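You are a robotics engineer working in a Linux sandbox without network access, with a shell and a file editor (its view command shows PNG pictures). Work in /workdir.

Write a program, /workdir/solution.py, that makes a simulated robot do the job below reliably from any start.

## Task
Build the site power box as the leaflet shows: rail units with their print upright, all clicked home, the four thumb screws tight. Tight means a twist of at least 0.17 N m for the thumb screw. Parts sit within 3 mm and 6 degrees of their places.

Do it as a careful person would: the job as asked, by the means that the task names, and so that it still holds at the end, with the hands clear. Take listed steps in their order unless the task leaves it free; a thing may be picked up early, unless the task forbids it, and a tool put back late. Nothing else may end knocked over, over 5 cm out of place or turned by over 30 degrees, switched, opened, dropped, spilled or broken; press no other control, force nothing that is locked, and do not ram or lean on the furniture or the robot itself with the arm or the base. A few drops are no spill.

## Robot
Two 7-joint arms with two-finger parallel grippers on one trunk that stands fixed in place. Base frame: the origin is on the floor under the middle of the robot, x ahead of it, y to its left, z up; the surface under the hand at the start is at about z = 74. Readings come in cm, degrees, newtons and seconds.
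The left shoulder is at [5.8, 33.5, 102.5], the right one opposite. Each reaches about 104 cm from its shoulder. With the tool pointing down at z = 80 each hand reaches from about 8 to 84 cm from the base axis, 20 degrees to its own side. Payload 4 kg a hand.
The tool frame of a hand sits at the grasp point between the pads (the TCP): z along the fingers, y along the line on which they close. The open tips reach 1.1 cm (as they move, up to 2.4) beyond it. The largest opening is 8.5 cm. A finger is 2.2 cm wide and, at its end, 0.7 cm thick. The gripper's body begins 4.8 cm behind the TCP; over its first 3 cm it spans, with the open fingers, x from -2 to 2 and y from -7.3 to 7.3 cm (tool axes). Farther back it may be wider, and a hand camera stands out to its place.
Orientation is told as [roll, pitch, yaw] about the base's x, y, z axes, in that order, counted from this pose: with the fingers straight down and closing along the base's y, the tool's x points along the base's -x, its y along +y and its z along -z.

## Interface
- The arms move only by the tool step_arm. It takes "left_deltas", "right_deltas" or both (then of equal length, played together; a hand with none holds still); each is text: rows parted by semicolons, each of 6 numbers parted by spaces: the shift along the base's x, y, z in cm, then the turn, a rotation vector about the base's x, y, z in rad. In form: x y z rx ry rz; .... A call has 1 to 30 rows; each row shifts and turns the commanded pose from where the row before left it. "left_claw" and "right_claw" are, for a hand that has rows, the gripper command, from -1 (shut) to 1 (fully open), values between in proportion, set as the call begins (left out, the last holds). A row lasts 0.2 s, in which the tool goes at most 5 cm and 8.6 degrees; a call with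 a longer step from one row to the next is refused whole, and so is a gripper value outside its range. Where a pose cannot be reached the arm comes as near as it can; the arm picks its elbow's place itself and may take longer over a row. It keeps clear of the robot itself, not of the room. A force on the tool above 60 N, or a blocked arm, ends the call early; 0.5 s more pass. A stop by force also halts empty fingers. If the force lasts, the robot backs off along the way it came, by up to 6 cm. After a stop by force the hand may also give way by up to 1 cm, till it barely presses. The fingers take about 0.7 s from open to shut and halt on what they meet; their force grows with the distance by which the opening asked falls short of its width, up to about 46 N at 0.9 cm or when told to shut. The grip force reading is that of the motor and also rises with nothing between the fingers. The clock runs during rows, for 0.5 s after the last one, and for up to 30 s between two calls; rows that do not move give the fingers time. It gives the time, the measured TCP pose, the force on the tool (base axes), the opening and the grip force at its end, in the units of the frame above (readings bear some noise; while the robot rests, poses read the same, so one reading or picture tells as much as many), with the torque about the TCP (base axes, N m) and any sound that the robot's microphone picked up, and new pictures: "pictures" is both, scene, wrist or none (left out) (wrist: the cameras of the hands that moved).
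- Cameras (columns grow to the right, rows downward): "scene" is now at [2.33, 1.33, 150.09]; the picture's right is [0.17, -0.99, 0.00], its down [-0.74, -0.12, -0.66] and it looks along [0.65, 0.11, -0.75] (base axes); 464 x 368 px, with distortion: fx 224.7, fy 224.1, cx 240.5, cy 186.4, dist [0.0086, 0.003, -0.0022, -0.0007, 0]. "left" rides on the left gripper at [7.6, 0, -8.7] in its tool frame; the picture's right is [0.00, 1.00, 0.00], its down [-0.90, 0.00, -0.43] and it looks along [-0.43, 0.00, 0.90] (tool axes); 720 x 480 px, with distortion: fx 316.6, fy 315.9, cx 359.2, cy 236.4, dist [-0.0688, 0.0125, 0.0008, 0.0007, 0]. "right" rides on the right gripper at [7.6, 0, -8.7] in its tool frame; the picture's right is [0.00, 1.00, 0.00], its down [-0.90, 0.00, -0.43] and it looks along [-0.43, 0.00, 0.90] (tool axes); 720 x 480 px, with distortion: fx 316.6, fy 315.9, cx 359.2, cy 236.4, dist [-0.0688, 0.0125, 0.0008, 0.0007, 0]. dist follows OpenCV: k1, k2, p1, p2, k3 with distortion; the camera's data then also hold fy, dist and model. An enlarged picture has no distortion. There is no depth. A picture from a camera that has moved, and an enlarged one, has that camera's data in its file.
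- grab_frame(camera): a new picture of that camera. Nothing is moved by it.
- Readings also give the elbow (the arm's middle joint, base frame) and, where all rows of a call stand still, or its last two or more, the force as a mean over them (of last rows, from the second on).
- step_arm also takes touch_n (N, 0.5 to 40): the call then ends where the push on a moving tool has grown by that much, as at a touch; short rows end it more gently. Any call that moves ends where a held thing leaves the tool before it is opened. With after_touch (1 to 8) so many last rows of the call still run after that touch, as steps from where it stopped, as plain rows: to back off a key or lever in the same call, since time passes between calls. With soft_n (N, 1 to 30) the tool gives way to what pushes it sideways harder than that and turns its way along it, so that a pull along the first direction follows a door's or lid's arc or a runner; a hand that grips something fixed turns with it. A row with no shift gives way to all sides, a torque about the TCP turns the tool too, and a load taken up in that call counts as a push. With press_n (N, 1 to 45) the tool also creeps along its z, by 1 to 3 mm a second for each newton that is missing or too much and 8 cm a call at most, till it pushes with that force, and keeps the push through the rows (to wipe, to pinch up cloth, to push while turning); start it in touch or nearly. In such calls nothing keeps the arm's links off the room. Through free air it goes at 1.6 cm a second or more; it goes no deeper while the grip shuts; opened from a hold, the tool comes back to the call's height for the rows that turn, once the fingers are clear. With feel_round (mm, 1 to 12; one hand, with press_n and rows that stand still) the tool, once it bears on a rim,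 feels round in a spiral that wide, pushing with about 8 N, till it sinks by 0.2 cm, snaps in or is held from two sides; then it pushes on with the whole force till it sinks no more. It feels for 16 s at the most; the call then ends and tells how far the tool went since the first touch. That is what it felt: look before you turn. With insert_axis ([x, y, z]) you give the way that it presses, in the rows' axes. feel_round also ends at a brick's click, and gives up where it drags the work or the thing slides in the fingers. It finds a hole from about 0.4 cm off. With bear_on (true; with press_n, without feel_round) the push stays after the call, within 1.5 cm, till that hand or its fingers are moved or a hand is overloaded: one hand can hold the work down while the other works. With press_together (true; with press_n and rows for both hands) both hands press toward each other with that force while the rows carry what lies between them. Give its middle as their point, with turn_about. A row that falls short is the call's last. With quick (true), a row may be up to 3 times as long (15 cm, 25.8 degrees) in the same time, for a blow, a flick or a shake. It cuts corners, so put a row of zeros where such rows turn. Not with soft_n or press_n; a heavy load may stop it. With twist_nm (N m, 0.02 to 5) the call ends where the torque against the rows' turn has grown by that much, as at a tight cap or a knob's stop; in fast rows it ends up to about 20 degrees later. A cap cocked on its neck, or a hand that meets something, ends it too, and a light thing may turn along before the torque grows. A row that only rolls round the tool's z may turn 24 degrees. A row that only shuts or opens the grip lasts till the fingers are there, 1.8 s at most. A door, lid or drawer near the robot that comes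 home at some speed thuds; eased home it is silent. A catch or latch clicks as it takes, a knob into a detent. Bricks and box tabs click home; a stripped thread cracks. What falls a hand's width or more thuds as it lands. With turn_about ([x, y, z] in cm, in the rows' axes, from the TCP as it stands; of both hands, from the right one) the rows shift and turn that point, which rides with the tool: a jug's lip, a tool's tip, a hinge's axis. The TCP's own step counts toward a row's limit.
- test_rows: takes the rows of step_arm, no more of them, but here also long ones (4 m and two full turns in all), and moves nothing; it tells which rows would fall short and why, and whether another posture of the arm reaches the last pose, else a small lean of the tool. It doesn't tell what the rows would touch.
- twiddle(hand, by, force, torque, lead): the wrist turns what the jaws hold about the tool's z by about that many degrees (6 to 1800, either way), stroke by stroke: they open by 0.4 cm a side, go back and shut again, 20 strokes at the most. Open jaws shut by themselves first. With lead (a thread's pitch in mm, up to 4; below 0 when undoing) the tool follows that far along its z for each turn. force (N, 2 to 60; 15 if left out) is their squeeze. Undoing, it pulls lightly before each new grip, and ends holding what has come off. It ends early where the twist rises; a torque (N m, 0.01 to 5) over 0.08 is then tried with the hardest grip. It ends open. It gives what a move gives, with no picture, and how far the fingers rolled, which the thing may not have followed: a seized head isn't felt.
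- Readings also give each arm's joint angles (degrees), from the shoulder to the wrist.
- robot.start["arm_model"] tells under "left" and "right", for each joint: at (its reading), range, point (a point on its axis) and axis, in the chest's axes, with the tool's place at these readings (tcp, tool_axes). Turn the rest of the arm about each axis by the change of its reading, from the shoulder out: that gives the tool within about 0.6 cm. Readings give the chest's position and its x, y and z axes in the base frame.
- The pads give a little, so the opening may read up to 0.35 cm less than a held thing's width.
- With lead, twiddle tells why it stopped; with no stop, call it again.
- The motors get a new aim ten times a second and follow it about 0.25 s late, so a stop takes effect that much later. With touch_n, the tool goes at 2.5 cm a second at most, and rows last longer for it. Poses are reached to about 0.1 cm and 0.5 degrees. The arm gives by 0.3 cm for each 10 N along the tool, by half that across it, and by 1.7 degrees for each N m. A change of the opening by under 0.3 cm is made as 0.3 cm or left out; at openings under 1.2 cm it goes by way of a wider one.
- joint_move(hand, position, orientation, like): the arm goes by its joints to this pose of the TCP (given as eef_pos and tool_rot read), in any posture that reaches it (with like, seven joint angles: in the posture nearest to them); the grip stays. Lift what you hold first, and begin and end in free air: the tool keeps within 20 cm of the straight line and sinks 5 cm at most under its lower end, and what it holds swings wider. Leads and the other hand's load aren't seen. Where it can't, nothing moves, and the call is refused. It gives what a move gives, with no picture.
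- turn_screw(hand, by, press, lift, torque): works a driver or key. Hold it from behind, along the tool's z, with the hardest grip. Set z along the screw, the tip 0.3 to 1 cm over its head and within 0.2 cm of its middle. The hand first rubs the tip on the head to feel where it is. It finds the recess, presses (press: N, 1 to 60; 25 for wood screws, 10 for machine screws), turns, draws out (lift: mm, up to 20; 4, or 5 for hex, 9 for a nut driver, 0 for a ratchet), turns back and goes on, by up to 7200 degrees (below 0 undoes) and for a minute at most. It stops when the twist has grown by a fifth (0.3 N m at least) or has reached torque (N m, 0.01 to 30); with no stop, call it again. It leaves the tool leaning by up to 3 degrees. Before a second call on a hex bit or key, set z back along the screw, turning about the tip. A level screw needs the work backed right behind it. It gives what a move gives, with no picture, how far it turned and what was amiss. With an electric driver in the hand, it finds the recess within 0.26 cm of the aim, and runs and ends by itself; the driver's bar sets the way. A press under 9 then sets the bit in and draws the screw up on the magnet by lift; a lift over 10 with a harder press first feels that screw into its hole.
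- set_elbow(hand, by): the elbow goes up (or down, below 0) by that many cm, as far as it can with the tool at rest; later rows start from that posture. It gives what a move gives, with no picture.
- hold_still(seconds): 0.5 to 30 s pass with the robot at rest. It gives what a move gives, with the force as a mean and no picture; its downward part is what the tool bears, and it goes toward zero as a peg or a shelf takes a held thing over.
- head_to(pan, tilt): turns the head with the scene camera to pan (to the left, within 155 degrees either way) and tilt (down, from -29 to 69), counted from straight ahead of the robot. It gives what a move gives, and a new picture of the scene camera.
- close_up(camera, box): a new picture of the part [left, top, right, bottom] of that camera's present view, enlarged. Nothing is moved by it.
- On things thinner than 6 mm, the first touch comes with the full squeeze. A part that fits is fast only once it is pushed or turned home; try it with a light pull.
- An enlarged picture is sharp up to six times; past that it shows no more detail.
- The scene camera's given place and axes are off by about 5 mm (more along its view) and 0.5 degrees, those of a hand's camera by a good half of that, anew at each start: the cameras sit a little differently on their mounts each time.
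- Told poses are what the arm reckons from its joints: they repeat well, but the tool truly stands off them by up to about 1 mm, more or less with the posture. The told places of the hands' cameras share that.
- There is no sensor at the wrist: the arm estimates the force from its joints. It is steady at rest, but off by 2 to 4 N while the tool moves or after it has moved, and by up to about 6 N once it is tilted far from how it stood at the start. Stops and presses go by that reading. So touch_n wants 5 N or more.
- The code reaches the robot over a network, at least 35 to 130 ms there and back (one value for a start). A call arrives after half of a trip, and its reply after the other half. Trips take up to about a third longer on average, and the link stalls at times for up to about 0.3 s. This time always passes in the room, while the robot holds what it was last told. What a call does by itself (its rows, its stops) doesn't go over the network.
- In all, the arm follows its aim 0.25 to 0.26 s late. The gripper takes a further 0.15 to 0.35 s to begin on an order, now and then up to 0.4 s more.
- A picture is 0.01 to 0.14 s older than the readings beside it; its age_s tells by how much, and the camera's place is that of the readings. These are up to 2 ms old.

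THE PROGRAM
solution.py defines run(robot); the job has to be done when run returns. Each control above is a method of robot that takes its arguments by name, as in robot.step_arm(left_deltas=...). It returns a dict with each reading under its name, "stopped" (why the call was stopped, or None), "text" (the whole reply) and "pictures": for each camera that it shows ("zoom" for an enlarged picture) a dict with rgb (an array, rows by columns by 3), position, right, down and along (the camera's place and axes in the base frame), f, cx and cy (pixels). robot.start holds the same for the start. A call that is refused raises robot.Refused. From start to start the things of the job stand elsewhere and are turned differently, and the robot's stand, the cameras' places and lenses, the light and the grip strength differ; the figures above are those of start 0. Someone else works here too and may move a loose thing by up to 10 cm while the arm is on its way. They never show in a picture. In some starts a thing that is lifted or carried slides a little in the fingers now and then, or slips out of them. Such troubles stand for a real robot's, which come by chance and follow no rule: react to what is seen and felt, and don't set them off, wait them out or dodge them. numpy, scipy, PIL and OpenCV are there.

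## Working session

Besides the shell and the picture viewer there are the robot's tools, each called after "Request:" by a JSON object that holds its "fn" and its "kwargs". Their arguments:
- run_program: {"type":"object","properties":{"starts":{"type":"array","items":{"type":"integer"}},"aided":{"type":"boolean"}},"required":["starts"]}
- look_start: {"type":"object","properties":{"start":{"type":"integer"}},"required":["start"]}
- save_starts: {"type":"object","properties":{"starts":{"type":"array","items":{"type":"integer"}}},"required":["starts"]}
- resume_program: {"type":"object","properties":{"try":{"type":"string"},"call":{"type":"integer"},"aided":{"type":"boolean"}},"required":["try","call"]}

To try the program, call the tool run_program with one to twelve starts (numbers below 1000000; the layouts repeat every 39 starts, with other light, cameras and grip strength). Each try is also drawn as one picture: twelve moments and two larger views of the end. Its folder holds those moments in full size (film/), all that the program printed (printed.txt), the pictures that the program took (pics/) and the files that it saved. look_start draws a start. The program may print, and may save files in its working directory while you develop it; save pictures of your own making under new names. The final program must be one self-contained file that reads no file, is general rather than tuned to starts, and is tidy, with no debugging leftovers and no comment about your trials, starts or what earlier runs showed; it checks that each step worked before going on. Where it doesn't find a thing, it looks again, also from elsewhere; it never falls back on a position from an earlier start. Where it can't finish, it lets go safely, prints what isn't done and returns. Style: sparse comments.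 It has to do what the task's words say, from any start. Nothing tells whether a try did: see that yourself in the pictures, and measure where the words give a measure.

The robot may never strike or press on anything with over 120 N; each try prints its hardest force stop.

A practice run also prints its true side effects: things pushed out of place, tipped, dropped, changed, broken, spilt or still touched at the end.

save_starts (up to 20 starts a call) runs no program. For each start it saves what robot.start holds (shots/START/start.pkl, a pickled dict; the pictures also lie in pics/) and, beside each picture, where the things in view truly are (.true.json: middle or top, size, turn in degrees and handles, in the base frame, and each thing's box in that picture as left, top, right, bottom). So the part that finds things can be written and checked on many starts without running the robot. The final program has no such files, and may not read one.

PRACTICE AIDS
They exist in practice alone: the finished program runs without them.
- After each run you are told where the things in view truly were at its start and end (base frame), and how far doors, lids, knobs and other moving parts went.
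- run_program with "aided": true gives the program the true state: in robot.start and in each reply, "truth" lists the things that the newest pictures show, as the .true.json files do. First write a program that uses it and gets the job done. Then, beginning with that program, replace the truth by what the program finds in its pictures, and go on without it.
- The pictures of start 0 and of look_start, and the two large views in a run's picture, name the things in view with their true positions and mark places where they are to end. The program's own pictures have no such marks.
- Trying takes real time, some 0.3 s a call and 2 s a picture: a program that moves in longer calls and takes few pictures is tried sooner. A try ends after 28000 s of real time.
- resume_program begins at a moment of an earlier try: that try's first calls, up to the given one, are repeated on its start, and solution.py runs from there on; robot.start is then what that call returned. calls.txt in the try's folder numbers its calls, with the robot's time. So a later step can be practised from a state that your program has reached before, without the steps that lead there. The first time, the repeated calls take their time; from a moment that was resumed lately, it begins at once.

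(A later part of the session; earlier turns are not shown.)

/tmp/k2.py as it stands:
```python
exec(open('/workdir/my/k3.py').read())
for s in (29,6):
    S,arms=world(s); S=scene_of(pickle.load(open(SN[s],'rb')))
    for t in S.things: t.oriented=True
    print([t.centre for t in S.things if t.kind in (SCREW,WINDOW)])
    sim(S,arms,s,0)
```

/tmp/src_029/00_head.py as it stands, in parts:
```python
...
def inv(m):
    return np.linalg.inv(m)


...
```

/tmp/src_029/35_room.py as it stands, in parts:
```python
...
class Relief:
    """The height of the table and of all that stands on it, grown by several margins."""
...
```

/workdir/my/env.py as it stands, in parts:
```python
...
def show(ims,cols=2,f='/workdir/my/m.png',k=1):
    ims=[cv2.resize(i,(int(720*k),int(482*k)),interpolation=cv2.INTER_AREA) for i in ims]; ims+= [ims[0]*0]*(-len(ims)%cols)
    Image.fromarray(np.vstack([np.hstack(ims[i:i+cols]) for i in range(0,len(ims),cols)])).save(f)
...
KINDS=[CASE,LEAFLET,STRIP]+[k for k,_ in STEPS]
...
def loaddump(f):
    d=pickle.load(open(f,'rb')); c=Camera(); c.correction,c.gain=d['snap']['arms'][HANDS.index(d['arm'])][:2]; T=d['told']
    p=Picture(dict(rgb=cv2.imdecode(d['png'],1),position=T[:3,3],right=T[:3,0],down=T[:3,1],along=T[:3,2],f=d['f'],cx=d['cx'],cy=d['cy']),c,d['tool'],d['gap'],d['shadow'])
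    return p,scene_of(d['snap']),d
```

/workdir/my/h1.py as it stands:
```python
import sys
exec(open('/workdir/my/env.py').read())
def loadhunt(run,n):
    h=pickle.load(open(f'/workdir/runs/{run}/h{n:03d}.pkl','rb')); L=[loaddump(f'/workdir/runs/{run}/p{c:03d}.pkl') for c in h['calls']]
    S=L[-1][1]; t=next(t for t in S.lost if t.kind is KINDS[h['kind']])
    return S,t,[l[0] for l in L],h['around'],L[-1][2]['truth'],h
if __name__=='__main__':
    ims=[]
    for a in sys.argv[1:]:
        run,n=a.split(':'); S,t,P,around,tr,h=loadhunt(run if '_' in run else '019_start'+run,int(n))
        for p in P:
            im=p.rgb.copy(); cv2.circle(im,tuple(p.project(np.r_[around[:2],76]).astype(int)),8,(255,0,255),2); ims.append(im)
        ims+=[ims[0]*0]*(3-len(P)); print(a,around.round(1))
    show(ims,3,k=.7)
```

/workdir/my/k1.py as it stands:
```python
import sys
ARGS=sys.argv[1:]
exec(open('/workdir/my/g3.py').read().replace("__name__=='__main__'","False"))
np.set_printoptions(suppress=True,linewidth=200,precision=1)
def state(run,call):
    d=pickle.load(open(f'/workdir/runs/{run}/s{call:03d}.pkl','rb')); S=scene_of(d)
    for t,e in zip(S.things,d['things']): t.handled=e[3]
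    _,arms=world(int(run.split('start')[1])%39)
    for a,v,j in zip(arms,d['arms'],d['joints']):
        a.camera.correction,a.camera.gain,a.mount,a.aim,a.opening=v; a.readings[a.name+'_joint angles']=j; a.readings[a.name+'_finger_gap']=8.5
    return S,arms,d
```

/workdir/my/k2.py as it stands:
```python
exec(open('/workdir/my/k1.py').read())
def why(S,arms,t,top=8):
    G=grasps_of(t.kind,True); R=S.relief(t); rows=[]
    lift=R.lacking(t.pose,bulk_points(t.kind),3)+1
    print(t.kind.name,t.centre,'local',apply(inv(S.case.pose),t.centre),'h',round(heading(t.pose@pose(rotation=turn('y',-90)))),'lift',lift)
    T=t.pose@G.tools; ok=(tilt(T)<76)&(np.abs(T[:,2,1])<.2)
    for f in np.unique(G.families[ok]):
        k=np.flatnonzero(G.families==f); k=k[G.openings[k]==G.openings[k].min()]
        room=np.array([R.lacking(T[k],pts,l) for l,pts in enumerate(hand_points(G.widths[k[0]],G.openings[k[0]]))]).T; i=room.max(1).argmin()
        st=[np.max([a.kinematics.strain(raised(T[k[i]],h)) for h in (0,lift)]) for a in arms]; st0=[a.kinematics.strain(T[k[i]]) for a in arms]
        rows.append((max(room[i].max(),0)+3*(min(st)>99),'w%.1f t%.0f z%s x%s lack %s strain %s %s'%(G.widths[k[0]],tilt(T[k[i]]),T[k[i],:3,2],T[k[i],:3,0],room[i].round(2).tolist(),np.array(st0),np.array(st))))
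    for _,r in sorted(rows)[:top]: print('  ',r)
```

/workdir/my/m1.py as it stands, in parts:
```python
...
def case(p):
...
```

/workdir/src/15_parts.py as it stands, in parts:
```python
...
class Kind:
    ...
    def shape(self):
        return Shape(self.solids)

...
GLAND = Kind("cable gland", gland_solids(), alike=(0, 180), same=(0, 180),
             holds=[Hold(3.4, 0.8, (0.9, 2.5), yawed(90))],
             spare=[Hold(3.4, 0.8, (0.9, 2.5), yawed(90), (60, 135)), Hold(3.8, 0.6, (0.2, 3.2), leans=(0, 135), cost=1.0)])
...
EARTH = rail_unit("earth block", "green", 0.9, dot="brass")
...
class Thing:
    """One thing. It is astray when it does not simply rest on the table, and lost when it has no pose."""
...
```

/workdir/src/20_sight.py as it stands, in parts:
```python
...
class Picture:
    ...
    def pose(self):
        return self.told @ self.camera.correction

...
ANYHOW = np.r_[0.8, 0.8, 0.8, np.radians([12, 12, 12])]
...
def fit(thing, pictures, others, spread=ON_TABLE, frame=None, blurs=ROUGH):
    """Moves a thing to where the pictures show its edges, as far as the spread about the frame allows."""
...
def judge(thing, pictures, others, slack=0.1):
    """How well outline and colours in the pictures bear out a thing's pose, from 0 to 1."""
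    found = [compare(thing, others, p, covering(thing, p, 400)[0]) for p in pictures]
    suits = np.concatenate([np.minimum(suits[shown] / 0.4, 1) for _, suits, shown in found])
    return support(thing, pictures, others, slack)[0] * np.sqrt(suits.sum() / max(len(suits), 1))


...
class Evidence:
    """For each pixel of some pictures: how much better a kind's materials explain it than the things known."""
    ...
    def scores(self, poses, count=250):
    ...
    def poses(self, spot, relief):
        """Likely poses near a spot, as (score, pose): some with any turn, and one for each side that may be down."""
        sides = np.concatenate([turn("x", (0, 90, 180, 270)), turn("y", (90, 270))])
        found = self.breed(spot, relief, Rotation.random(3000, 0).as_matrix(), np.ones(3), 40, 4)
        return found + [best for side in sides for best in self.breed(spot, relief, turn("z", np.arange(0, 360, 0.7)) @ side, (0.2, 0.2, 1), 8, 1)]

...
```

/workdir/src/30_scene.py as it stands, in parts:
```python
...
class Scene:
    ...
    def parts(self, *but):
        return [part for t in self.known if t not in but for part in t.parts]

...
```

View /workdir/my/m.png

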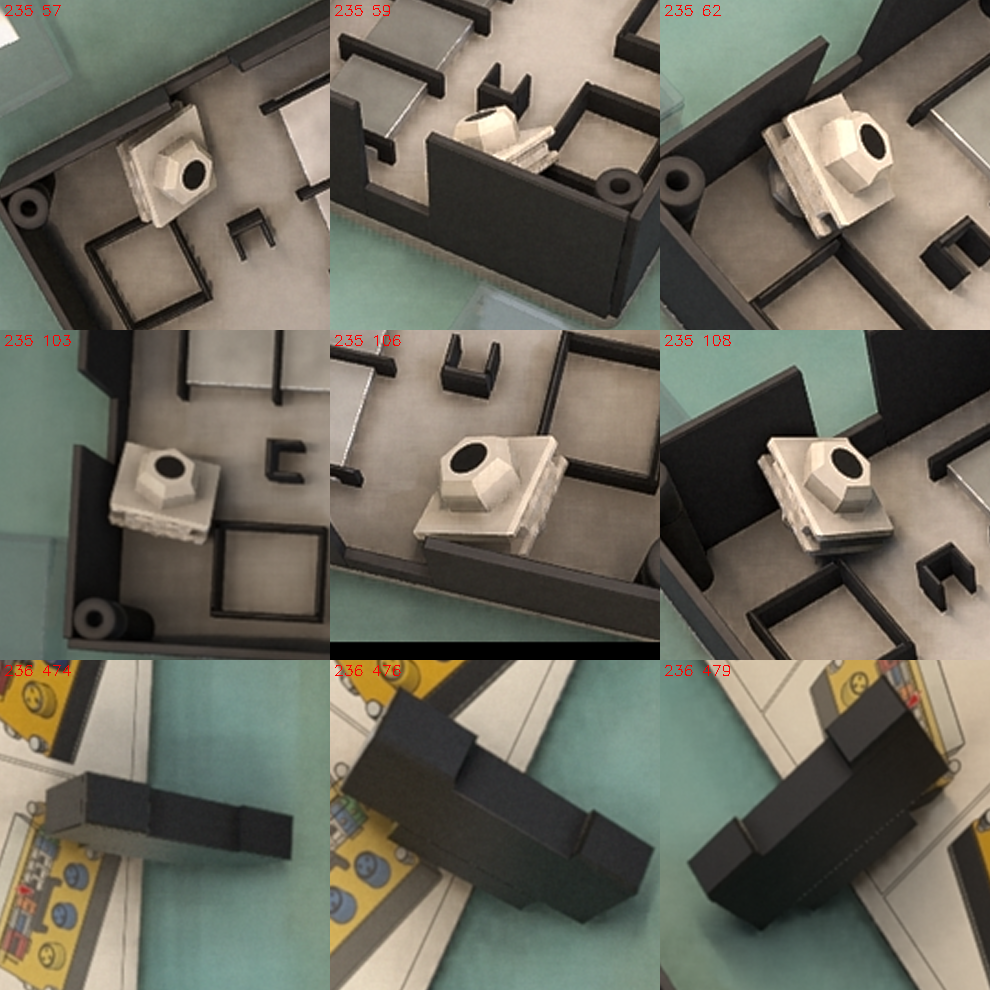

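```bash
cd /workdir && cat my/h3.py | head -40; cat > my/h4.py <<'E'
exec(open('/workdir/my/env.py').read())
import sys
np.set_printoptions(suppress=True,linewidth=200,precision=2)
def load(run,h):
    H=pickle.load(open(f'/workdir/runs/{run}/h{h:03d}.pkl','rb')); P=[]
    for c in H['calls']:
        p,S,d=loaddump(f'/workdir/runs/{run}/p{c:03d}.pkl'); P.append(p)
    k=KINDS[H['kind']]; tr=[q for q in d['truth'] or [] if k.name.split()[0] in q['name']]
    q=min(tr,key=lambda q:np.linalg.norm(q['centre']-H['around'])) if tr else None
    t=next((t for t in S.lost if t.kind is k),None) or min((t for t in S.known if t.kind is k),key=lambda t:np.linalg.norm(t.centre-H['around']))
    return H,P,S,t,q
if __name__=='__main__':
  ims=[]
  for a in sys.argv[1:]:
    r,h=a.split('@'); H,P,S,t,q=load(r,int(h)); known=S.parts(t)
    print(a,q and (q['centre'],q['tilt']))
    R,E=Relief(S.table,known),Evidence(t.kind,P,known,S.table)
    spots=list(E.spots(H['around'],R,3)); print(spots)
    found=[c for am,sp in spots if am>=.6*spots[0][0] for c in E.poses(sp,R)]
    for sc,at in sorted(found,key=lambda c:-c[0])[:12]:
        g=Thing(t.kind,at); c0=g.centre; fit(g,P,known,ANYHOW); print('  %.2f'%sc,c0,at[2,:3],'->',g.centre,g.pose[2,:3],'%.2f %.2f'%(judge(g,P,known),E.scores(g.pose[None],1000)[0]))
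    for p,(g,_) in zip(P,E.maps): ims+=[p.rgb,cv2.resize(np.uint8(np.clip(np.stack([g[t.kind.colour]]*3,-1)*50+128,0,255)),p.rgb.shape[1::-1])]
  show(ims,4,k=.45)
E
python my/h4.py 030_start235@62 030_start236@479
```

```text
import sys
exec(open('/workdir/my/h1.py').read().split("if __name__")[0])
np.set_printoptions(precision=1,suppress=True)
for a in sys.argv[1:]:
    run,_,ns=a.partition(':'); run=run if '_' in run else '019_start'+run
    for n in map(int,ns.split(',')) if ns else sorted(int(os.path.basename(f)[1:-4]) for f in glob.glob(f'/workdir/runs/{run}/h*.pkl')):
        S,t,P,around,tr,h=loadhunt(run,n); t0=time.time()
        am,sp=next(Evidence(t.kind,P[:1],S.parts(),S.table).spots(around,Relief(S.table,S.parts()),1))
        S.hunt(t,P,around)
        e=''
        if t.pose is not None and tr and t.kind not in (SCREW,WINDOW):
            q=min([q for q in tr if t.kind.name.split()[0] in q['name']] or tr,key=lambda q:np.linalg.norm(q['centre']-t.centre)); e='e%.1f tilt %.0f/%.0f'%(np.linalg.norm(q['centre']-t.centre),q['tilt'],np.degrees(np.arccos(t.pose[2,2])))
        print(run[-2:],n,t.kind.name[:6],'m%.2f s%.2f'%(t.merit,t.score),'-' if t.pose is None else '%s z%s%s%s %s'%(t.centre,t.pose[2,:3],'A'*t.astray,'o'*t.oriented,e),'trace %.2f %s'%(am,'' if t.pose is None else 'd%.0f'%np.linalg.norm((sp-t.centre)[:2])),'%.0fs'%(time.time()-t0),flush=True)
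030_start235@62 ([56.6, 18.4, 76.5], 120)
[(np.float32(0.40779904), array([53.19, 27.92, 78.23])), (np.float32(0.4034089), array([53.19, 31.52, 78.23])), (np.float32(0.38604864), array([53.19, 35.72, 78.23]))]
  -0.02 [52.71 28.4  79.01] [-0.36  0.5  -0.79] -> [53.16 28.18 78.82] [-0.4   0.49 -0.77] 0.06 -0.29
  -0.04 [52.66 28.34 78.56] [-0.35  0.49 -0.8 ] -> [53.1  28.17 78.83] [-0.42  0.42 -0.81] 0.05 -0.30
  -0.04 [52.79 29.37 78.68] [-0.35  0.48 -0.8 ] -> [52.95 29.54 77.62] [-0.35  0.66 -0.67] 0.08 -0.33
  -0.04 [52.7  29.49 78.22] [-0.35  0.5  -0.79] -> [52.93 29.54 77.57] [-0.33  0.64 -0.7 ] 0.08 -0.30
  -0.05 [52.74 30.54 78.26] [-0.35  0.54 -0.76] -> [52.44 30.33 78.85] [-0.35  0.43 -0.83] 0.05 -0.34
  -0.05 [52.63 35.67 78.39] [-0.32  0.63 -0.7 ] -> [52.56 35.27 78.59] [ 0.06  0.51 -0.86] 0.09 -0.66
  -0.05 [52.59 32.   78.64] [-0.35  0.59 -0.72] -> [52.61 32.02 78.3 ] [-0.47  0.47 -0.75] 0.07 -0.43
  -0.05 [52.57 34.15 78.41] [-0.33  0.63 -0.71] -> [52.63 33.85 78.36] [-0.47  0.47 -0.74] 0.07 -0.46
  -0.06 [52.77 33.36 78.7 ] [-0.33  0.58 -0.74] -> [52.6  33.43 78.73] [-0.38  0.56 -0.73] 0.05 -0.42
  -0.06 [52.77 34.86 78.69] [-0.32  0.65 -0.69] -> [53.22 34.66 79.15] [-0.45  0.62 -0.64] 0.06 -0.43
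  -0.07 [52.68 28.91 79.13] [-0.38  0.5  -0.78] -> [52.72 28.5  79.7 ] [-0.41  0.48 -0.77] 0.05 -0.25
  -0.09 [52.51 27.59 78.02] [-0.35  0.08 -0.93] -> [52.52 27.62 77.9 ] [-0.47 -0.01 -0.88] 0.09 -0.41
030_start236@479 ([74.0, 0.5, 77.8], 136)
[(np.float32(0.80775684), array([74.22,  0.11, 76.12])), (np.float32(0.44270623), array([76.62, -5.89, 78.24])), (np.float32(0.34865245), array([67.62,  0.71, 76.12]))]
  1.08 [73.59  0.47 78.05] [ 0.02 -0.05  1.  ] -> [74.15  0.03 77.52] [-0.15 -0.13  0.98] 0.43 0.91
  1.08 [74.34  0.29 77.19] [-0.81  0.53 -0.27] -> [74.16  0.35 77.41] [-0.74  0.54 -0.39] 0.35 0.92
  1.07 [73.6   0.42 77.7 ] [ 0.   -0.74  0.67] -> [74.22  0.57 77.47] [ 0.   -0.69  0.73] 0.49 0.95
  1.07 [73.64  0.43 78.05] [ 0.03 -0.15  0.99] -> [73.73  0.56 77.17] [ 0.01 -0.07  1.  ] 0.33 0.91
  1.05 [74.11  0.13 77.79] [0.08 0.07 0.99] -> [74.38 -0.06 77.55] [ 0.16 -0.05  0.99] 0.44 0.81
  0.99 [73.7   0.26 77.65] [-0.17 -0.98  0.12] -> [73.39  0.06 77.03] [-0.16 -0.93  0.32] 0.47 0.84
  0.98 [74.23  0.18 77.34] [-0.95  0.25 -0.19] -> [74.21  0.39 77.34] [-0.77  0.52 -0.38] 0.33 0.92
  0.98 [73.46  0.33 78.09] [0.02 0.99 0.14] -> [73.72  0.19 76.8 ] [0.13 0.93 0.34] 0.41 0.90
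  0.85 [73.48  0.09 77.75] [-0.08 -0.19 -0.98] -> [73.85  0.39 76.72] [-0.02 -0.47 -0.88] 0.48 0.65
  0.72 [73.63  0.85 77.7 ] [ 1.   -0.1  -0.01] -> [74.53  0.75 77.03] [ 0.84 -0.51 -0.19] 0.26 0.58
```

View /workdir/my/m.png

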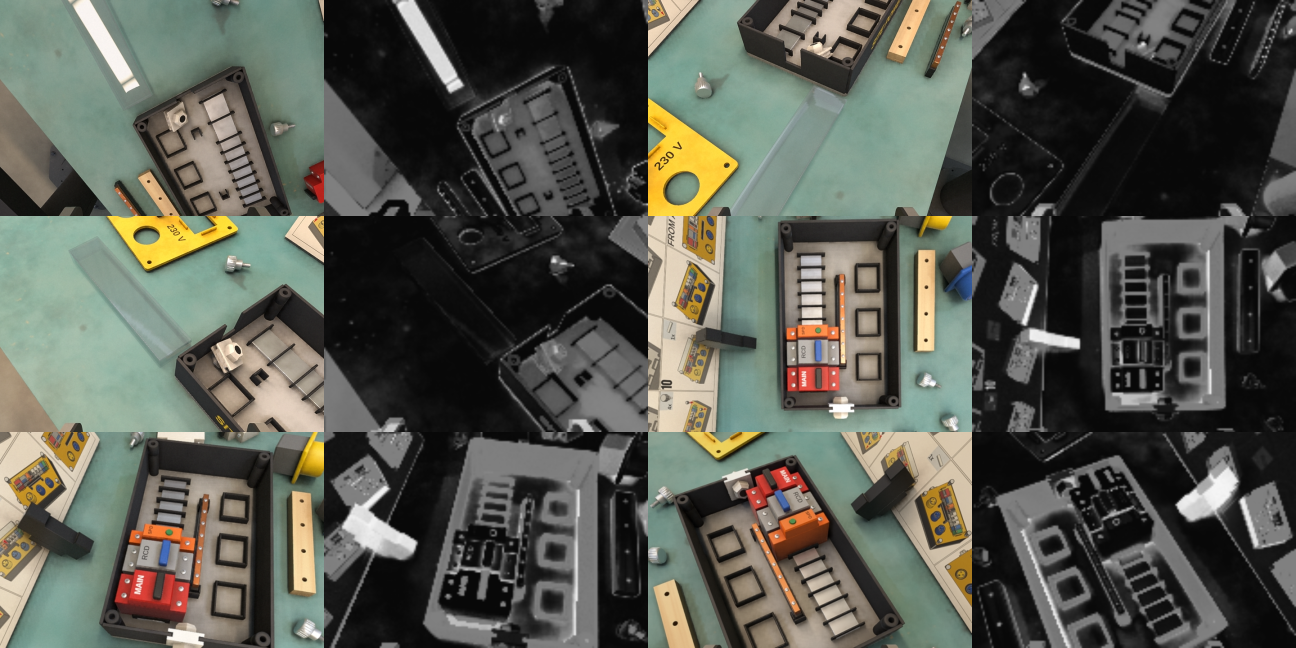

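```bash
cd /workdir && python my/sum.py 030_start239 900 | cut -c1-700 | tail -8; python my/sum.py 030_start242 | cut -c1-600 | tail -5; python my/sum.py 030_start241 | cut -c1-420 | tail -20; python my/sum.py 030_start244 | cut -c1-500 | tail -5
```

```text
 h0.85 g0.22 p0.81 p0.02 stroke left 9 0.0 T3
974 windo l w5.4 0/0S h0.91 INJECT 7/13 windo [62. 26. 88.] !984 injected drop 984 lost@984 windo 0.91 search@987 windo:0.61[62 30 75] hunt@991 windo 0.21/0.21 [62.5 29.8 75.2] z[-0. -0.  1.]  5s
992 windo l w5.4 0/0S !995 the fingers met something at the window lost@997 windo 0.22 back@999 windo 0.66
1000 windo l w5.4 0/0S STOP@1004  1 : the held thing left the tool; the commanded pose is now the measu !1004 the fingers met something at the window
1005 windo l w5.4 15/15S !1008 the fingers met something at the window
1013 windo l w5.4 15/15S !1017 the fingers met something at the window
1018 windo l w5.4 30/30S lost@1024 windo 0.46 !1024 the fingers did not close on the window hunt@1030 windo 0.00/0.00 - 3s search@1032 windo:0.58[63 31 75] lost@1035 windo 0.08 J hunt@1043 windo 0.44/0.00 - 3s back@1045 windo 0.54 lost@1048 windo 0.08 hunt@1054 windo 0.39/0.00 - 3s back@1056 windo 0.62 lost@1059 windo 0.08 hunt@1065 windo 0.40/0.00 - 3s back@1067 windo 0.58 lost@1070 windo 0.08 hunt@1076 windo 0.20/0.00 - 3s back@1078 windo 0.56
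1080 windo l w5.4 15/15S !1084 the fingers met something at the window
1179 thumb r w2.2 30/60S h0.97 g0.02 p0.00 stroke right 9 0.0 T5
1256 thumb r w2.2 12/60S J h0.93 g-0.03 p0.03 stroke right 9 0.0 T- T2
1341 thumb l w2.2 15/15 h0.71
1353 thumb l w2.2 30/60S h0.97 g0.10 p0.00 stroke left 9 0.0 T2
1430 windo l w5.4 0/0S h0.92 INJECT 10/11 windo [58. 15. 88.] !1440 injected drop 1440 lost@1440 windo 0.92 hunt@1447 windo 0.00/0.00 - 4s hunt@1491 windo 0.00/0.00 - 6s !1490 the window is not to be seen hunt@1535 windo 0.00/0.00 - 6s !1534 the window is not to be seen hunt@1579 windo 0.00/0.00 - 6s !1578 the window is not to be seen hunt@1623 windo 0.00/0.00 - 5s !1622 the window is not to be seen hunt@1667 windo 0.00/0.00 - 5s !1666 the window is not to be seen
497 circu r w4.5 30/60 h0.92
509 circu r w4.5 0/0S h0.97 p0.12 snap
522 circu r w4.5 30/60 INJECT 7/23 circu [ 52. -24.  86.] !531 injected drop 531 lost@531 circu 0.86 search@534 circu:0.89[ 48 -24  75] hunt@538 circu 0.73/0.73 [ 47.9 -23.5  74.9] z[-1.  0.  0.] e[-0.   0.1  0. ] 3s
539 circu r w4.4 0/0 h0.98
552 circu r w4.5 45/45 h0.98
564 circu r w4.5 0/0S INJECT 2/6 circu [ 59. -16.  89.] !573 injected drop 573 lost@573 circu 0.85 hunt@580 circu 0.81/0.00 [52.9 -8.7 77.3] z[ 1.  -0.  -0.3]A e[-0.  0. -0.] 5s
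582 circu l w8.0 3/-1A h0.99 lost@593 circu 0.99 search@595 circu:0.79[53 46 75] hunt@599 circu 0.78/0.78 [53.4 46.2 74.9] z[1. 0. 0.] e[0.  0.2 0. ] 4s J
603 circu l w4.5 60/30 h0.96
616 circu r w4.5 0/0S INJECT 5/9 circu [57. -2. 90.] !625 injected drop 625 lost@625 circu 0.98 hunt@632 circu 0.38/0.00 - 6s hunt@679 circu 0.88/0.00 [51.5 -4.2 78.1] z[-0.   0.6 -0.8]A e[-0.   0.  -0.1] 4s
681 circu l w1.8 3/-1A h0.82 lost@692 circu 0.82 search@694 circu:0.74[48 18 77] hunt@698 circu 0.93/0.43 [46.6 17.9 77.3] z[ 0.   0.7 -0.8]A e[-0.1  0.1 -0.1] 4s
700 circu r w1.8 4/-1A h0.87 lost@711 circu 0.87 hunt@718 circu 0.90/0.00 [46.2 17.8 77.3] z[ 0.   0.7 -0.8]A e[-0.1  0.1 -0.1] 3s
720 circu r w1.8 5/-1A h0.92 lost@731 circu 0.92 J hunt@740 circu 0.60/0.00 [46.2 17.9 77. ] z[-0.   0.5 -0.8]A e[-0.1  0.1 -0.4] 3s
742 circu r w1.8 5/-1A h0.90 lost@753 circu 0.90 hunt@760 circu 0.93/0.00 [46.1 17.9 77.3] z[ 0.   0.7 -0.8]A e[-0.1  0.1 -0.1] 3s
762 circu r w1.8 4/-1A h0.92 lost@773 circu 0.92 J hunt@782 circu 0.90/0.00 [46.2 17.8 77.4] z[ 0.   0.7 -0.8]A e[-0.  0. -0.] 4s
784 circu r w1.8 2/-1A h0.95 lost@795 circu 0.95 hunt@802 circu 0.91/0.00 [46.4 17.9 77.3] z[ 0.   0.7 -0.8]A e[-0.   0.1 -0.1] 3s
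804 circu r w1.8 4/-1A h0.88 lost@815 circu 0.88 J hunt@824 circu 0.91/0.00 [46.2 17.7 77.3] z[ 0.   0.7 -0.8]A e[ 0.   0.1 -0.1] 4s
826 circu r w1.8 5/-1A h0.97 lost@837 circu 0.97 hunt@844 circu 0.83/0.00 [46.2 17.9 77.2] z[ 0.   0.7 -0.8]A e[ 0.1  0.2 -0.2] 4s
846 circu r w1.8 3/-1A h0.93 lost@857 circu 0.93 J hunt@866 circu 0.91/0.00 [46.2 17.8 77.3] z[ 0.   0.7 -0.8]A e[-0.1  0.  -0.1] 4s
868 circu r w1.8 4/-1A h0.94 lost@879 circu 0.94 hunt@886 circu 0.89/0.00 [46.2 17.8 77.3] z[ 0.   0.6 -0.8]A e[-0.   0.1 -0.1] 4s
889 circu r w1.8 5/-1A h0.90 lost@900 circu 0.90
448 neutr r w4.5 30/60 h0.95
460 neutr r w4.5 0/0S h0.97 snap p-0.09
473 earth r w4.5 30/60 INJECT 8/15 earth [ 74. -19.  87.] !482 injected drop 482 lost@482 earth 0.93 search@485 earth:1.00[ 79 -18  75] hunt@489 earth 0.95/0.95 [ 78.8 -18.1  74.9] z[-1.  0.  0.] e[-0.1 -0.2  0. ] 3s
490 earth r w4.4 15/15 h0.98
503 earth r w4.5 60/30 INJECT 6/17 earth [ 75. -18.  93.] thud !512 injected drop 512 lost@512 earth 0.90 search@521 earth:0.77[ 95 -14  75] hunt@521 earth 0.70/0.70 [ 95.  -14.3  74.9] z[-1.  0.  0.] e[-0.2 -0.2  0. ] 2s !520 no way to take the earth block !520 no way to take the earth block !524 no way to take the earth block !524 no way to take the earth block !528 no way to take the earth block
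```

```bash
cd /workdir && cat > /tmp/c.py <<'E'
exec(open('/workdir/my/env.py').read())
import sys
ims=[]
for a in sys.argv[1:]:
    run,h=a.split('@'); H=pickle.load(open(f'/workdir/runs/{run}/h{int(h):03d}.pkl','rb'))
    for c in H['calls']:
        p,S,d=loaddump(f'/workdir/runs/{run}/p{c:03d}.pkl'); ims.append(p.rgb)
show(ims,2,k=1)
E
cp /tmp/c.py my/v2.py; python my/v2.py 030_start239@991 030_start242@1447
```

```text
(no output)
```

View /workdir/my/m.png

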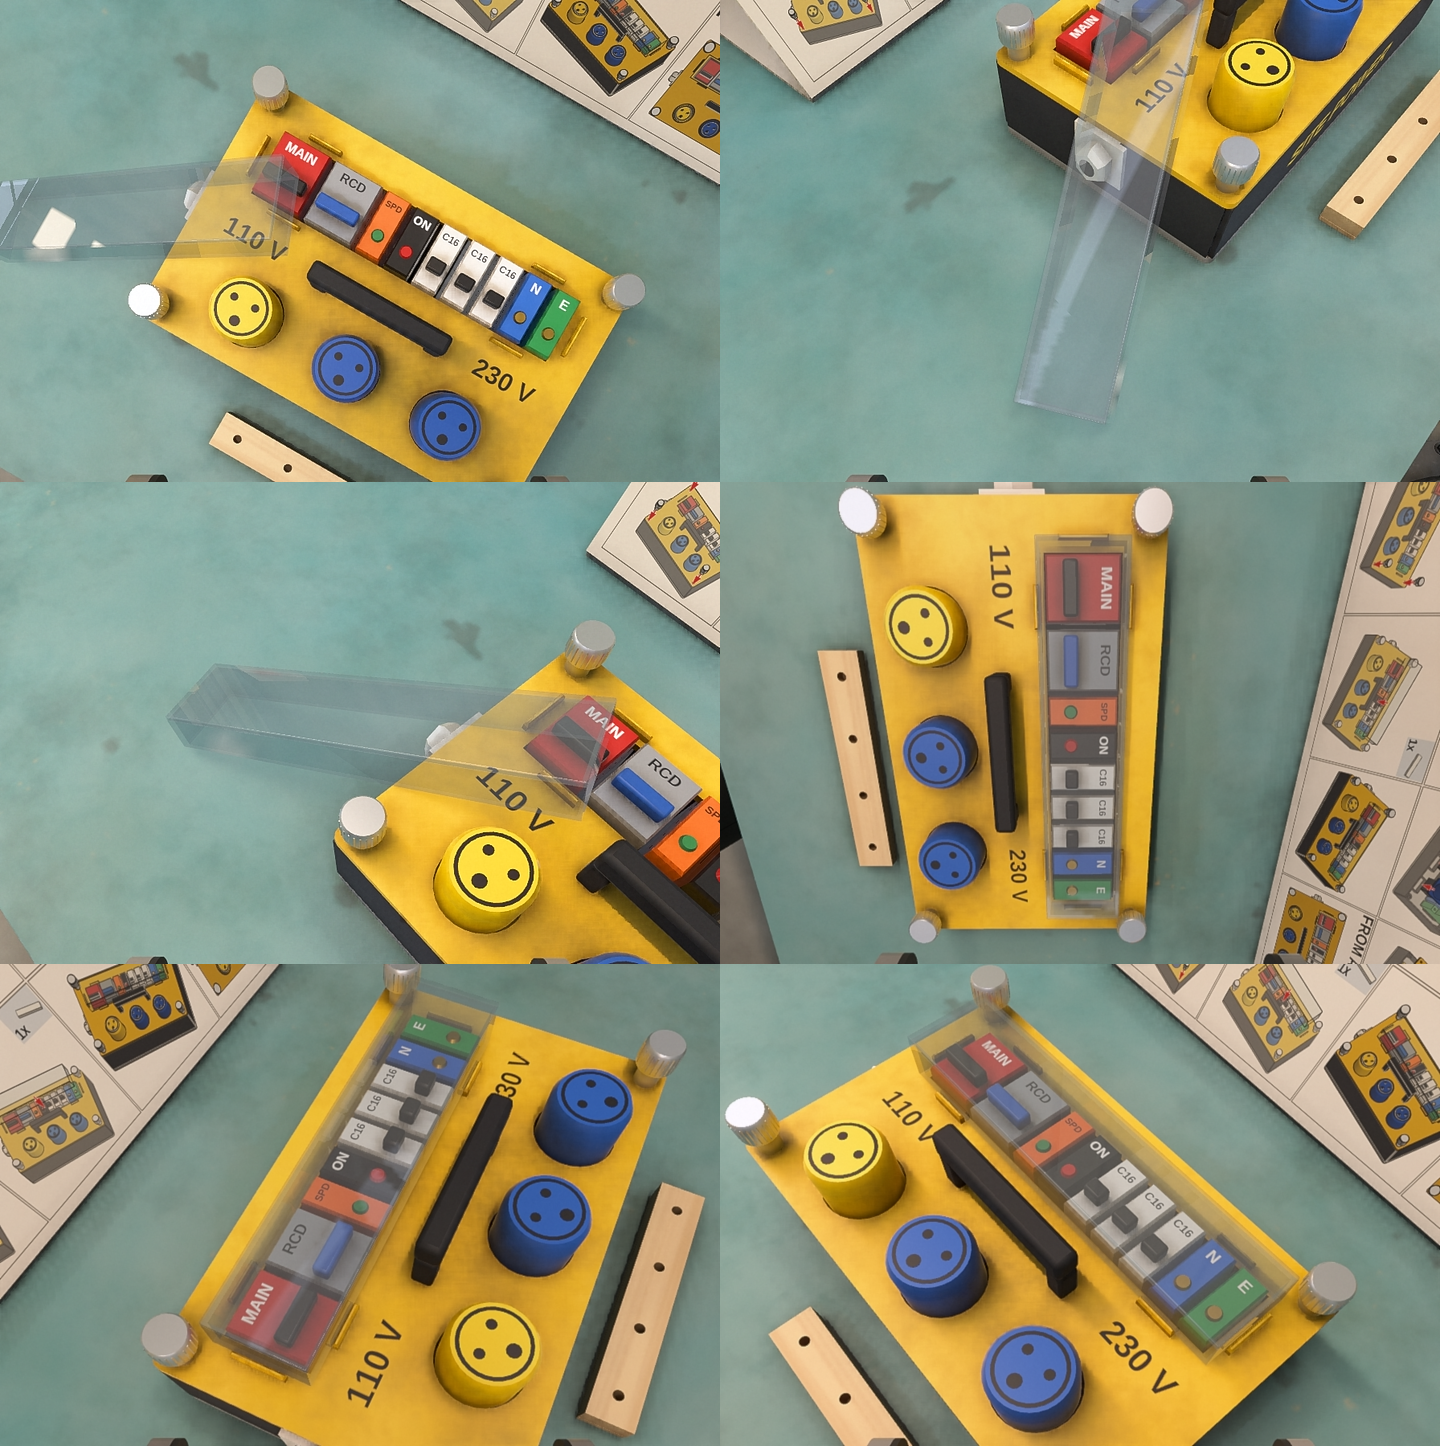

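```bash
cd /workdir && cat my/drops.py | head -40; python my/drops.py 2>&1 | tail -50 | cut -c1-200; cat /tmp/p8.txt | cut -c1-330
```

```text
import glob,re,sys,collections
tot=collections.Counter(); dr=collections.Counter()
for r in sorted(glob.glob('/workdir/runs/0*_start*')):
    if int(r.split('/')[-1][:3]) not in map(int,sys.argv[1].split(',')): continue
    L=open(r+'/log.txt').read().split('\n'); n=0; out=[]; cur=None
    for i,l in enumerate(L):
        if l.startswith('TAKE'): cur=l; n+=1; kind=l.split()[1]; tot[kind]+=1; t0=None
        m=re.match(r'#(\d+) (\d+)s',l)
        if m and cur and t0 is None and 'claw=-1.0' in l: t0=int(m[2]); continue
        if m and 'held thing left' in l and cur and t0:
            dr[kind]+=1; out.append('%s#%s +%ds %s %s %s'%(kind[:5],m[1],int(m[2])-t0,re.search(r'w[\d.]+ tilt \S+',cur)[0],re.search(r'\| (\[.*?\])',l)[1],'THUD'*('thud' in ' '.join(L[i:i+5])))); cur=None
    print(r.split('/')[-1],n,' | '.join(out))
print({k:(dr[k],tot[k]) for k in tot})
Traceback (most recent call last):
  File "/workdir/my/drops.py", line 4, in <module>
    if int(r.split('/')[-1][:3]) not in map(int,sys.argv[1].split(',')): continue
                                                ~~~~~~~~^^^
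IndexError: list index out of range
[68.5 -4.5] [69.5 -5.5] leaf [8.6 9. ] -93.9 0.81 245 12 t 8 48 LOST [] | 0.83[73 -1], 0.79[49 -5], 0.77[ 39 -20], 0.76[40  6] odd []
[63.5  0.5] [64.1 -0.1] leaf [ 9.7 10.5] -93.9 0.8 244 12 t 9 42 LOST [] | 0.86[ 31 -12], 0.80[63 23], 0.79[44 -1], 0.77[42 11] odd []
[64.5 15.5] [64.1 14.9] leaf [11.8 -1. ] -91.2 0.78 242 11 t 8 31 LOST [] | 0.85[59 36], 0.83[32  4], 0.80[55 -4], 0.65[36 29] odd []
```

```bash
cd /workdir && cat > /tmp/d.py <<'E'
exec(open('/workdir/my/k2.py').read().replace("(np.abs(T[:,2,1])<.2)","(np.abs(T[:,2,1])<.72)"))
import glob
print(sorted(glob.glob('/workdir/runs/030_start235/s*.pkl'))[-3:])
S,arms,d=state('030_start235',int(sorted(glob.glob('/workdir/runs/030_start235/s*.pkl'))[-1][-7:-4]))
t=[t for t in S.known if t.kind is GLAND][0]; print(t.astray,(inv(S.case.pose)@t.pose).round(2)); why(S,arms,t)
S,arms,d=state('030_start244',int(sorted(glob.glob('/workdir/runs/030_start244/s*.pkl'))[-1][-7:-4]))
t=[t for t in S.known if t.kind is EARTH][0]; why(S,arms,t); print([a.kinematics.shoulder for a in arms], t.pose)
E
python /tmp/d.py
```

```text
['/workdir/runs/030_start235/s108.pkl', '/workdir/runs/030_start235/s112.pkl', '/workdir/runs/030_start235/s116.pkl']
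True [[ -0.3   0.9   0.  -11.8]
 [ -0.5  -0.1  -0.8  -1.1]
 [ -0.8  -0.3   0.5   1.3]
 [  0.    0.    0.    1. ]]
cable gland [56.8 18.4 76.2] local [-11.8  -2.5   2.2] h 179 lift 8.492706323191456
   w3.8 t16 z[ 0.   0.3 -1. ] x[ 1.  -0.2 -0.1] lack [2.53, -0.97, -4.82] strain [0. 0.] [0. 0.]
   w3.8 t16 z[ 0.   0.3 -1. ] x[-1.   0.2  0.1] lack [2.53, -0.97, -5.71] strain [0.1 0. ] [0.1 0. ]
   w3.8 t30 z[-0.4  0.3 -0.9] x[ 0.9 -0.1 -0.4] lack [2.61, 0.01, -1.04] strain [0.7 inf] [2.7 inf]
   w3.8 t30 z[-0.4  0.3 -0.9] x[-0.9  0.1  0.4] lack [2.61, 0.01, -3.64] strain [1.4 inf] [3.2 inf]
   w3.8 t24 z[-0.3  0.3 -0.9] x[ 0.9 -0.1 -0.3] lack [2.64, -1.18, -2.0] strain [0.  3.1] [0.2 inf]
   w3.8 t24 z[-0.3  0.3 -0.9] x[-0.9  0.1  0.3] lack [2.64, -1.18, -7.06] strain [0.5 3.1] [ 1. inf]
   w3.8 t17 z[ 0.1  0.3 -1. ] x[ 1.  -0.2  0.1] lack [2.72, -0.79, -5.11] strain [0.  0.1] [0.  0.1]
   w3.8 t17 z[ 0.1  0.3 -1. ] x[-1.   0.2 -0.1] lack [2.72, -0.79, -5.07] strain [0.1 0.1] [0.1 0.1]
earth block [ 95.  -14.3  74.9] local [-16.2 -34.9   0.9] h -98 lift 3.2014694213867188
   w4.4 t0 z[-0. -0. -1.] x[ 1.  -0.1 -0. ] lack [-1.14, -4.57, -10.43] strain [inf inf] [inf inf]
   w4.4 t0 z[-0. -0. -1.] x[-1.   0.1  0. ] lack [-1.14, -4.57, -10.23] strain [inf inf] [inf inf]
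   w4.4 t15 z[-0.3  0.  -1. ] x[ 1.  -0.1 -0.3] lack [-0.86, -4.03, -7.54] strain [inf inf] [inf inf]
   w4.4 t15 z[-0.3  0.  -1. ] x[ 1.  -0.1 -0.3] lack [-1.01, -4.17, -7.69] strain [inf inf] [inf inf]
   w4.4 t15 z[-0.3  0.  -1. ] x[-1.   0.1  0.3] lack [-0.86, -4.03, -8.68] strain [inf inf] [inf inf]
   w4.4 t23 z[-0.4  0.1 -0.9] x[ 0.9 -0.1 -0.4] lack [-0.87, -3.82, -6.04] strain [inf inf] [inf inf]
   w4.4 t23 z[-0.4  0.1 -0.9] x[ 0.9 -0.1 -0.4] lack [-1.02, -3.96, -6.19] strain [inf inf] [inf inf]
   w4.4 t23 z[-0.4  0.1 -0.9] x[-0.9  0.1  0.4] lack [-0.87, -3.82, -7.72] strain [inf inf] [inf inf]
[array([  6. ,  33. , 102.5]), array([  6. , -33. , 102.5])] [[ -0.    1.   -0.1  95.5]
 [ -0.   -0.1  -1.  -11.3]
 [ -1.    0.    0.   74.9]
 [  0.    0.    0.    1. ]]
```

```bash
cd /workdir && python my/drops.py 18,19,23,26,29,30 | cut -c1-520
```

```text
018_start40 27 earth#152 +7s w4.5 tilt 45/45 [ 69.46 -16.56  83.77]  | circu#228 +1s w4.5 tilt 45/45 [ 80.07 -32.36  78.33] 
018_start44 38 
018_start47 49 circu#531 +5s w4.5 tilt 30/60 [ 57.52 -11.66  82.7 ]  | circu#594 +3s w4.5 tilt 0/0 [57.01  3.57 89.19] 
018_start48 39 
018_start50 40 surge#154 +3s w4.5 tilt 0/0 [ 70.38 -25.29  86.6 ]  | circu#203 +6s w4.5 tilt 45/45 [ 64.38 -25.92  85.37]  | circu#212 +5s w4.5 tilt 45/45 [ 61.42 -29.23  82.97]  | circu#271 +10s w4.5 tilt 45/45 [ 60.63 -28.95  81.57]  | cover#503 +4s w1.3 tilt 0/0 [60.32  4.68 90.2 ] 
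018_start52 4 
018_start53 3 
018_start55 39 
019_start41 15 
019_start45 17 
019_start51 51 
019_start54 53 
023_start56 30 neutr#336 +5s w4.5 tilt 0/0 [ 63.13 -30.88  78.41] 
023_start57 33 
023_start58 31 
023_start60 0 
023_start61 37 
023_start62 31 
023_start63 37 
023_start64 8 
026_start160 37 
026_start173 37 neutr#245 +2s w4.5 tilt 45/45 [ 64.03 -30.92  81.42] 
026_start59 41 thumb#649 +2s w2.2 tilt 30/60 [45.26  9.22 78.67]  | thumb#850 +1s w2.2 tilt 0/0 [46.86 12.   79.02]  | thumb#872 +4s w2.2 tilt 30/60 [56.98 17.35 87.94] 
026_start66 31 
026_start72 48 cable#33 +4s w3.4 tilt 0/0 [60.04 24.28 84.55]  | surge#146 +2s w4.4 tilt 15/15 [ 79.38 -19.9   82.45]  | circu#298 +2s w4.5 tilt 0/0 [55.25 -9.59 82.34]  | earth#368 +3s w8.0 tilt 30/60 [ 46.78 -16.28  83.88] 
026_start77 37 thumb#781 +2s w2.2 tilt 45/45 [ 55.08 -10.46  84.38] 
026_start78 7 main#81 +7s w4.5 tilt 60/30 [54.46 26.09 83.11]  | main#104 +4s w4.5 tilt 0/0 [61.98 25.79 88.18] THUD
026_start84 41 surge#137 +6s w4.5 tilt 45/45 [ 63.78 -31.85  82.55]  | earth#299 +2s w4.5 tilt 45/45 [ 59.17 -38.14  81.88]  | thumb#697 +5s w4.0 tilt 23/23 [81.04  8.49 76.64] 
029_start186 2 busba#47 +3s w1.0 tilt 0/0 [52.3  -7.05 84.4 ] 
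029_start194 41 thumb#540 +1s w2.2 tilt 15/15 [51.82 -3.52 79.18] 
029_start199 40 
029_start201 36 
029_start212 36 
029_start215 42 main#72 +3s w4.5 tilt 45/45 [ 63.06 -15.61  81.99]  | neutr#307 +7s w4.5 tilt 60/30 [ 63.47 -10.72  82.79]  | neutr#342 +2s w4.5 tilt 15/15 [70.21  3.13 90.57]  | blue#451 +3s w4.4 tilt 35/45 [ 51.94 -28.2   82.47] 
029_start224 43 
029_start228 42 earth#116 +4s w4.5 tilt 0/0 [62.43 18.67 90.21]  | earth#345 +2s w4.5 tilt 0/0 [ 58.64 -27.    82.45] 
030_start235 2 
030_start236 26 
030_start237 46 busba#171 +99s w1.0 tilt 8/0 [72.7  28.33 84.21]  | busba#185 +2s w2.8 tilt 3/-1 [64.46 13.26 85.65]  | busba#199 +2s w2.8 tilt 4/-1 [66.21 14.44 80.37]  | thumb#922 +3s w2.2 tilt 15/15 [73.53 -9.61 80.2 ] 
030_start239 51 circu#324 +4s w4.5 tilt 15/15 [68.97  3.15 90.33] 
030_start241 51 
030_start242 75 busba#82 +3s w2.8 tilt 27/-1 [48.83  5.72 85.02]  | busba#191 +2s w2.8 tilt 9/-1 [52.28 18.89 79.7 ]  | main#272 +3s w4.5 tilt 0/0 [67.2  23.39 85.82]  | suppl#540 +3s w4.5 tilt 0/0 [65.34 11.05 88.68]  | thumb#1156 +1s w2.2 tilt 0/0 [58.7  -9.51 78.56] 
030_start244 32 
030_start245 0 
{'cable': (1, 60), 'busbar': (6, 64), 'main': (4, 117), 'earth': (5, 189), 'surge': (3, 106), 'supply': (1, 121), 'circuit': (8, 251), 'neutral': (4, 76), 'yellow': (0, 60), 'blue': (1, 133), 'cover': (1, 33), 'thumb': (8, 194), 'window': (0, 22)}
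```

```bash
cd /workdir && for r in 237 239 241 242 244; do python my/sum.py 030_start$r | grep -E "###|^[0-9]+ busba" | cut -c1-330; done
```

```text
### 030_start237
76 busba l w1.0 0/0S INJECT 19/22 busba [61. 13. 82.] !85 injected drop 85 lost@85 busba 0.52 hunt@92 busba 0.69/0.57 [61.5 12.9 76.7] z[-0.1 -0.2  1. ]A e[ 0.2  0.3 -0. ] 4s
93 busba l w1.0 8/0AS h0.72 p0.71 p0.80 p0.69 p0.76 p0.71 p0.70 p0.80 h0.68 p0.84 p0.84 p0.67 p0.84 p0.74 p0.78 p0.81 h0.70 p0.81 p0.82 p0.68 p0.83 p0.74 p0.79 p0.82 !169 the busbar does not go into its place STOP@171  6 : the held thing left the tool; the commanded pose is now the measu lost@171 busba 0.70 hunt@178 busba 0.93/0
179 busba l w2.8 3/-1A STOP@185  6 : the held thing left the tool; the commanded pose is now the measu !185 the left arm was interrupted: stopped in row 6 (left  lost@185 busba 0.91 hunt@192 busba 0.94/0.00 [66.3 14.5 76.1] z[-0.  -1.  -0.1]A e[-0.   0.1 -0.1] 8s
193 busba l w2.8 4/-1A STOP@199  1 : the held thing left the tool; the commanded pose is now the measu !199 the left arm was interrupted: stopped in row 1 (left  lost@199 busba 0.95 hunt@206 busba 0.91/0.00 [67.4 14.6 76. ] z[-0. -1.  0.]A e[ 0.1 -0.  -0.2] 6s
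207 busba l w2.8 2/-1A h1.00 h0.79
229 busba r w1.0 15/15S h0.76 p0.09
### 030_start239
40 busba l w1.0 0/0S INJECT 17/20 busba [63. 11. 83.] !49 injected drop 49 lost@49 busba 0.58 hunt@56 busba 0.76/0.70 [63.6 10.3 75.4] z[0. 0. 1.] e[-0.  -0.  -0.7] 4s
57 busba l w0.7 0/0S lost@63 busba 0.56 !63 the fingers did not close on the busbar hunt@69 busba 0.76/0.68 [63.6 10.3 76. ] z[-0.  -0.1  1. ]A e[0.1 0.  0. ] 4s
70 busba l w1.0 2/0AS h0.80 p0.11
### 030_start241
45 busba l w1.0 0/0S INJECT 20/26 busba [53. -3. 84.] !54 injected drop 54 lost@54 busba 0.65 hunt@62 busba 0.87/0.00 [54.1 -5.7 75.9] z[-0.1  1.  -0. ]A e[-0.  -0.1 -0.1] 5s
63 busba r w2.8 4/-1A h0.99 h0.74
86 busba l w1.0 0/0S h0.86 p0.28
### 030_start242
58 busba l w1.0 0/0S INJECT 13/25 busba [47. 12. 85.] !67 injected drop 67 lost@67 busba 0.62 hunt@74 busba 0.82/0.00 [48.1  8.4 78.4] z[-0.4  0.9 -0.1]A e[-0.1  0.  -0.1] 5s
76 busba l w2.8 27/-1A STOP@82  4 : the held thing left the tool; the commanded pose is now the measu !82 the left arm was interrupted: stopped in row 4 (left  lost@82 busba 0.99 hunt@90 busba 0.87/0.00 [49.3  7.2 77.6] z[-0.4  0.9  0.1]A e[ 0.  -0.1 -0.3] 5s
92 busba l w2.8 25/-1A lost@98 busba 0.97 !98 the fingers did not close on the busbar hunt@105 busba 0.89/0.00 [49.7  7.  77.7] z[-0.4  0.9  0.2]A e[-0.  -0.1 -0.1] 4s
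107 busba l w2.8 24/-1A h0.93 h0.70
130 busba r w1.0 0/0S INJECT 4/11 busba [59. -6. 84.] !139 injected drop 139 lost@139 busba 0.67 search@142 busba:0.55[59 -5 74] hunt@146 busba 0.85/0.33 [59.4 -5.1 77.1] z[-0.4 -0.9  0.2]A e[ 0.1  0.1 -0.3] 5s
147 busba r w2.8 26/-1A h0.98 h0.83
169 busba l w1.0 0/0S INJECT 14/18 busba [54. 18. 83.] !178 injected drop 178 lost@178 busba 0.56 hunt@185 busba 0.91/0.23 [52.5 17.5 75.9] z[-0.1  1.  -0.1]A e[-0.   0.  -0.1] 4s
186 busba l w2.8 9/-1A STOP@191  2 : the held thing left the tool; the commanded pose is now the measu !191 the left arm was interrupted: stopped in row 2 (left  lost@191 busba 0.99 hunt@198 busba 0.92/0.00 [52.4 17.7 76.1] z[-0.1  1.  -0.1]A e[-0.1  0.1  0.1] 4s J
201 busba l w2.8 8/-1A h0.99 h0.84
223 busba r w1.0 0/0S INJECT 2/11 busba [ 62. -14.  82.] !232 injected drop 232 lost@232 busba 0.59 search@241 busba:0.64[ 62 -12  75] hunt@241 busba 0.64/0.64 [ 61.6 -12.5  75.4] z[0. 0. 1.] e[ 0.1  0.  -0.1] 5s
242 busba r w1.0 0/0S h0.74 p0.53 p0.74 p0.39 p0.10
### 030_start244
44 busba l w1.0 0/0S INJECT 8/9 busba [61.  1. 81.] !53 injected drop 53 lost@53 busba 0.53 hunt@61 busba 0.78/0.68 [60.9  1.6 76.3] z[-0.  -0.2  1. ]A e[0.1 0.  0.3] 7s
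62 busba r w1.0 10/0AS h0.73 p0.39 p0.38 p0.36 p0.39 p0.37 p0.36 p0.37 h0.74 p0.22
```

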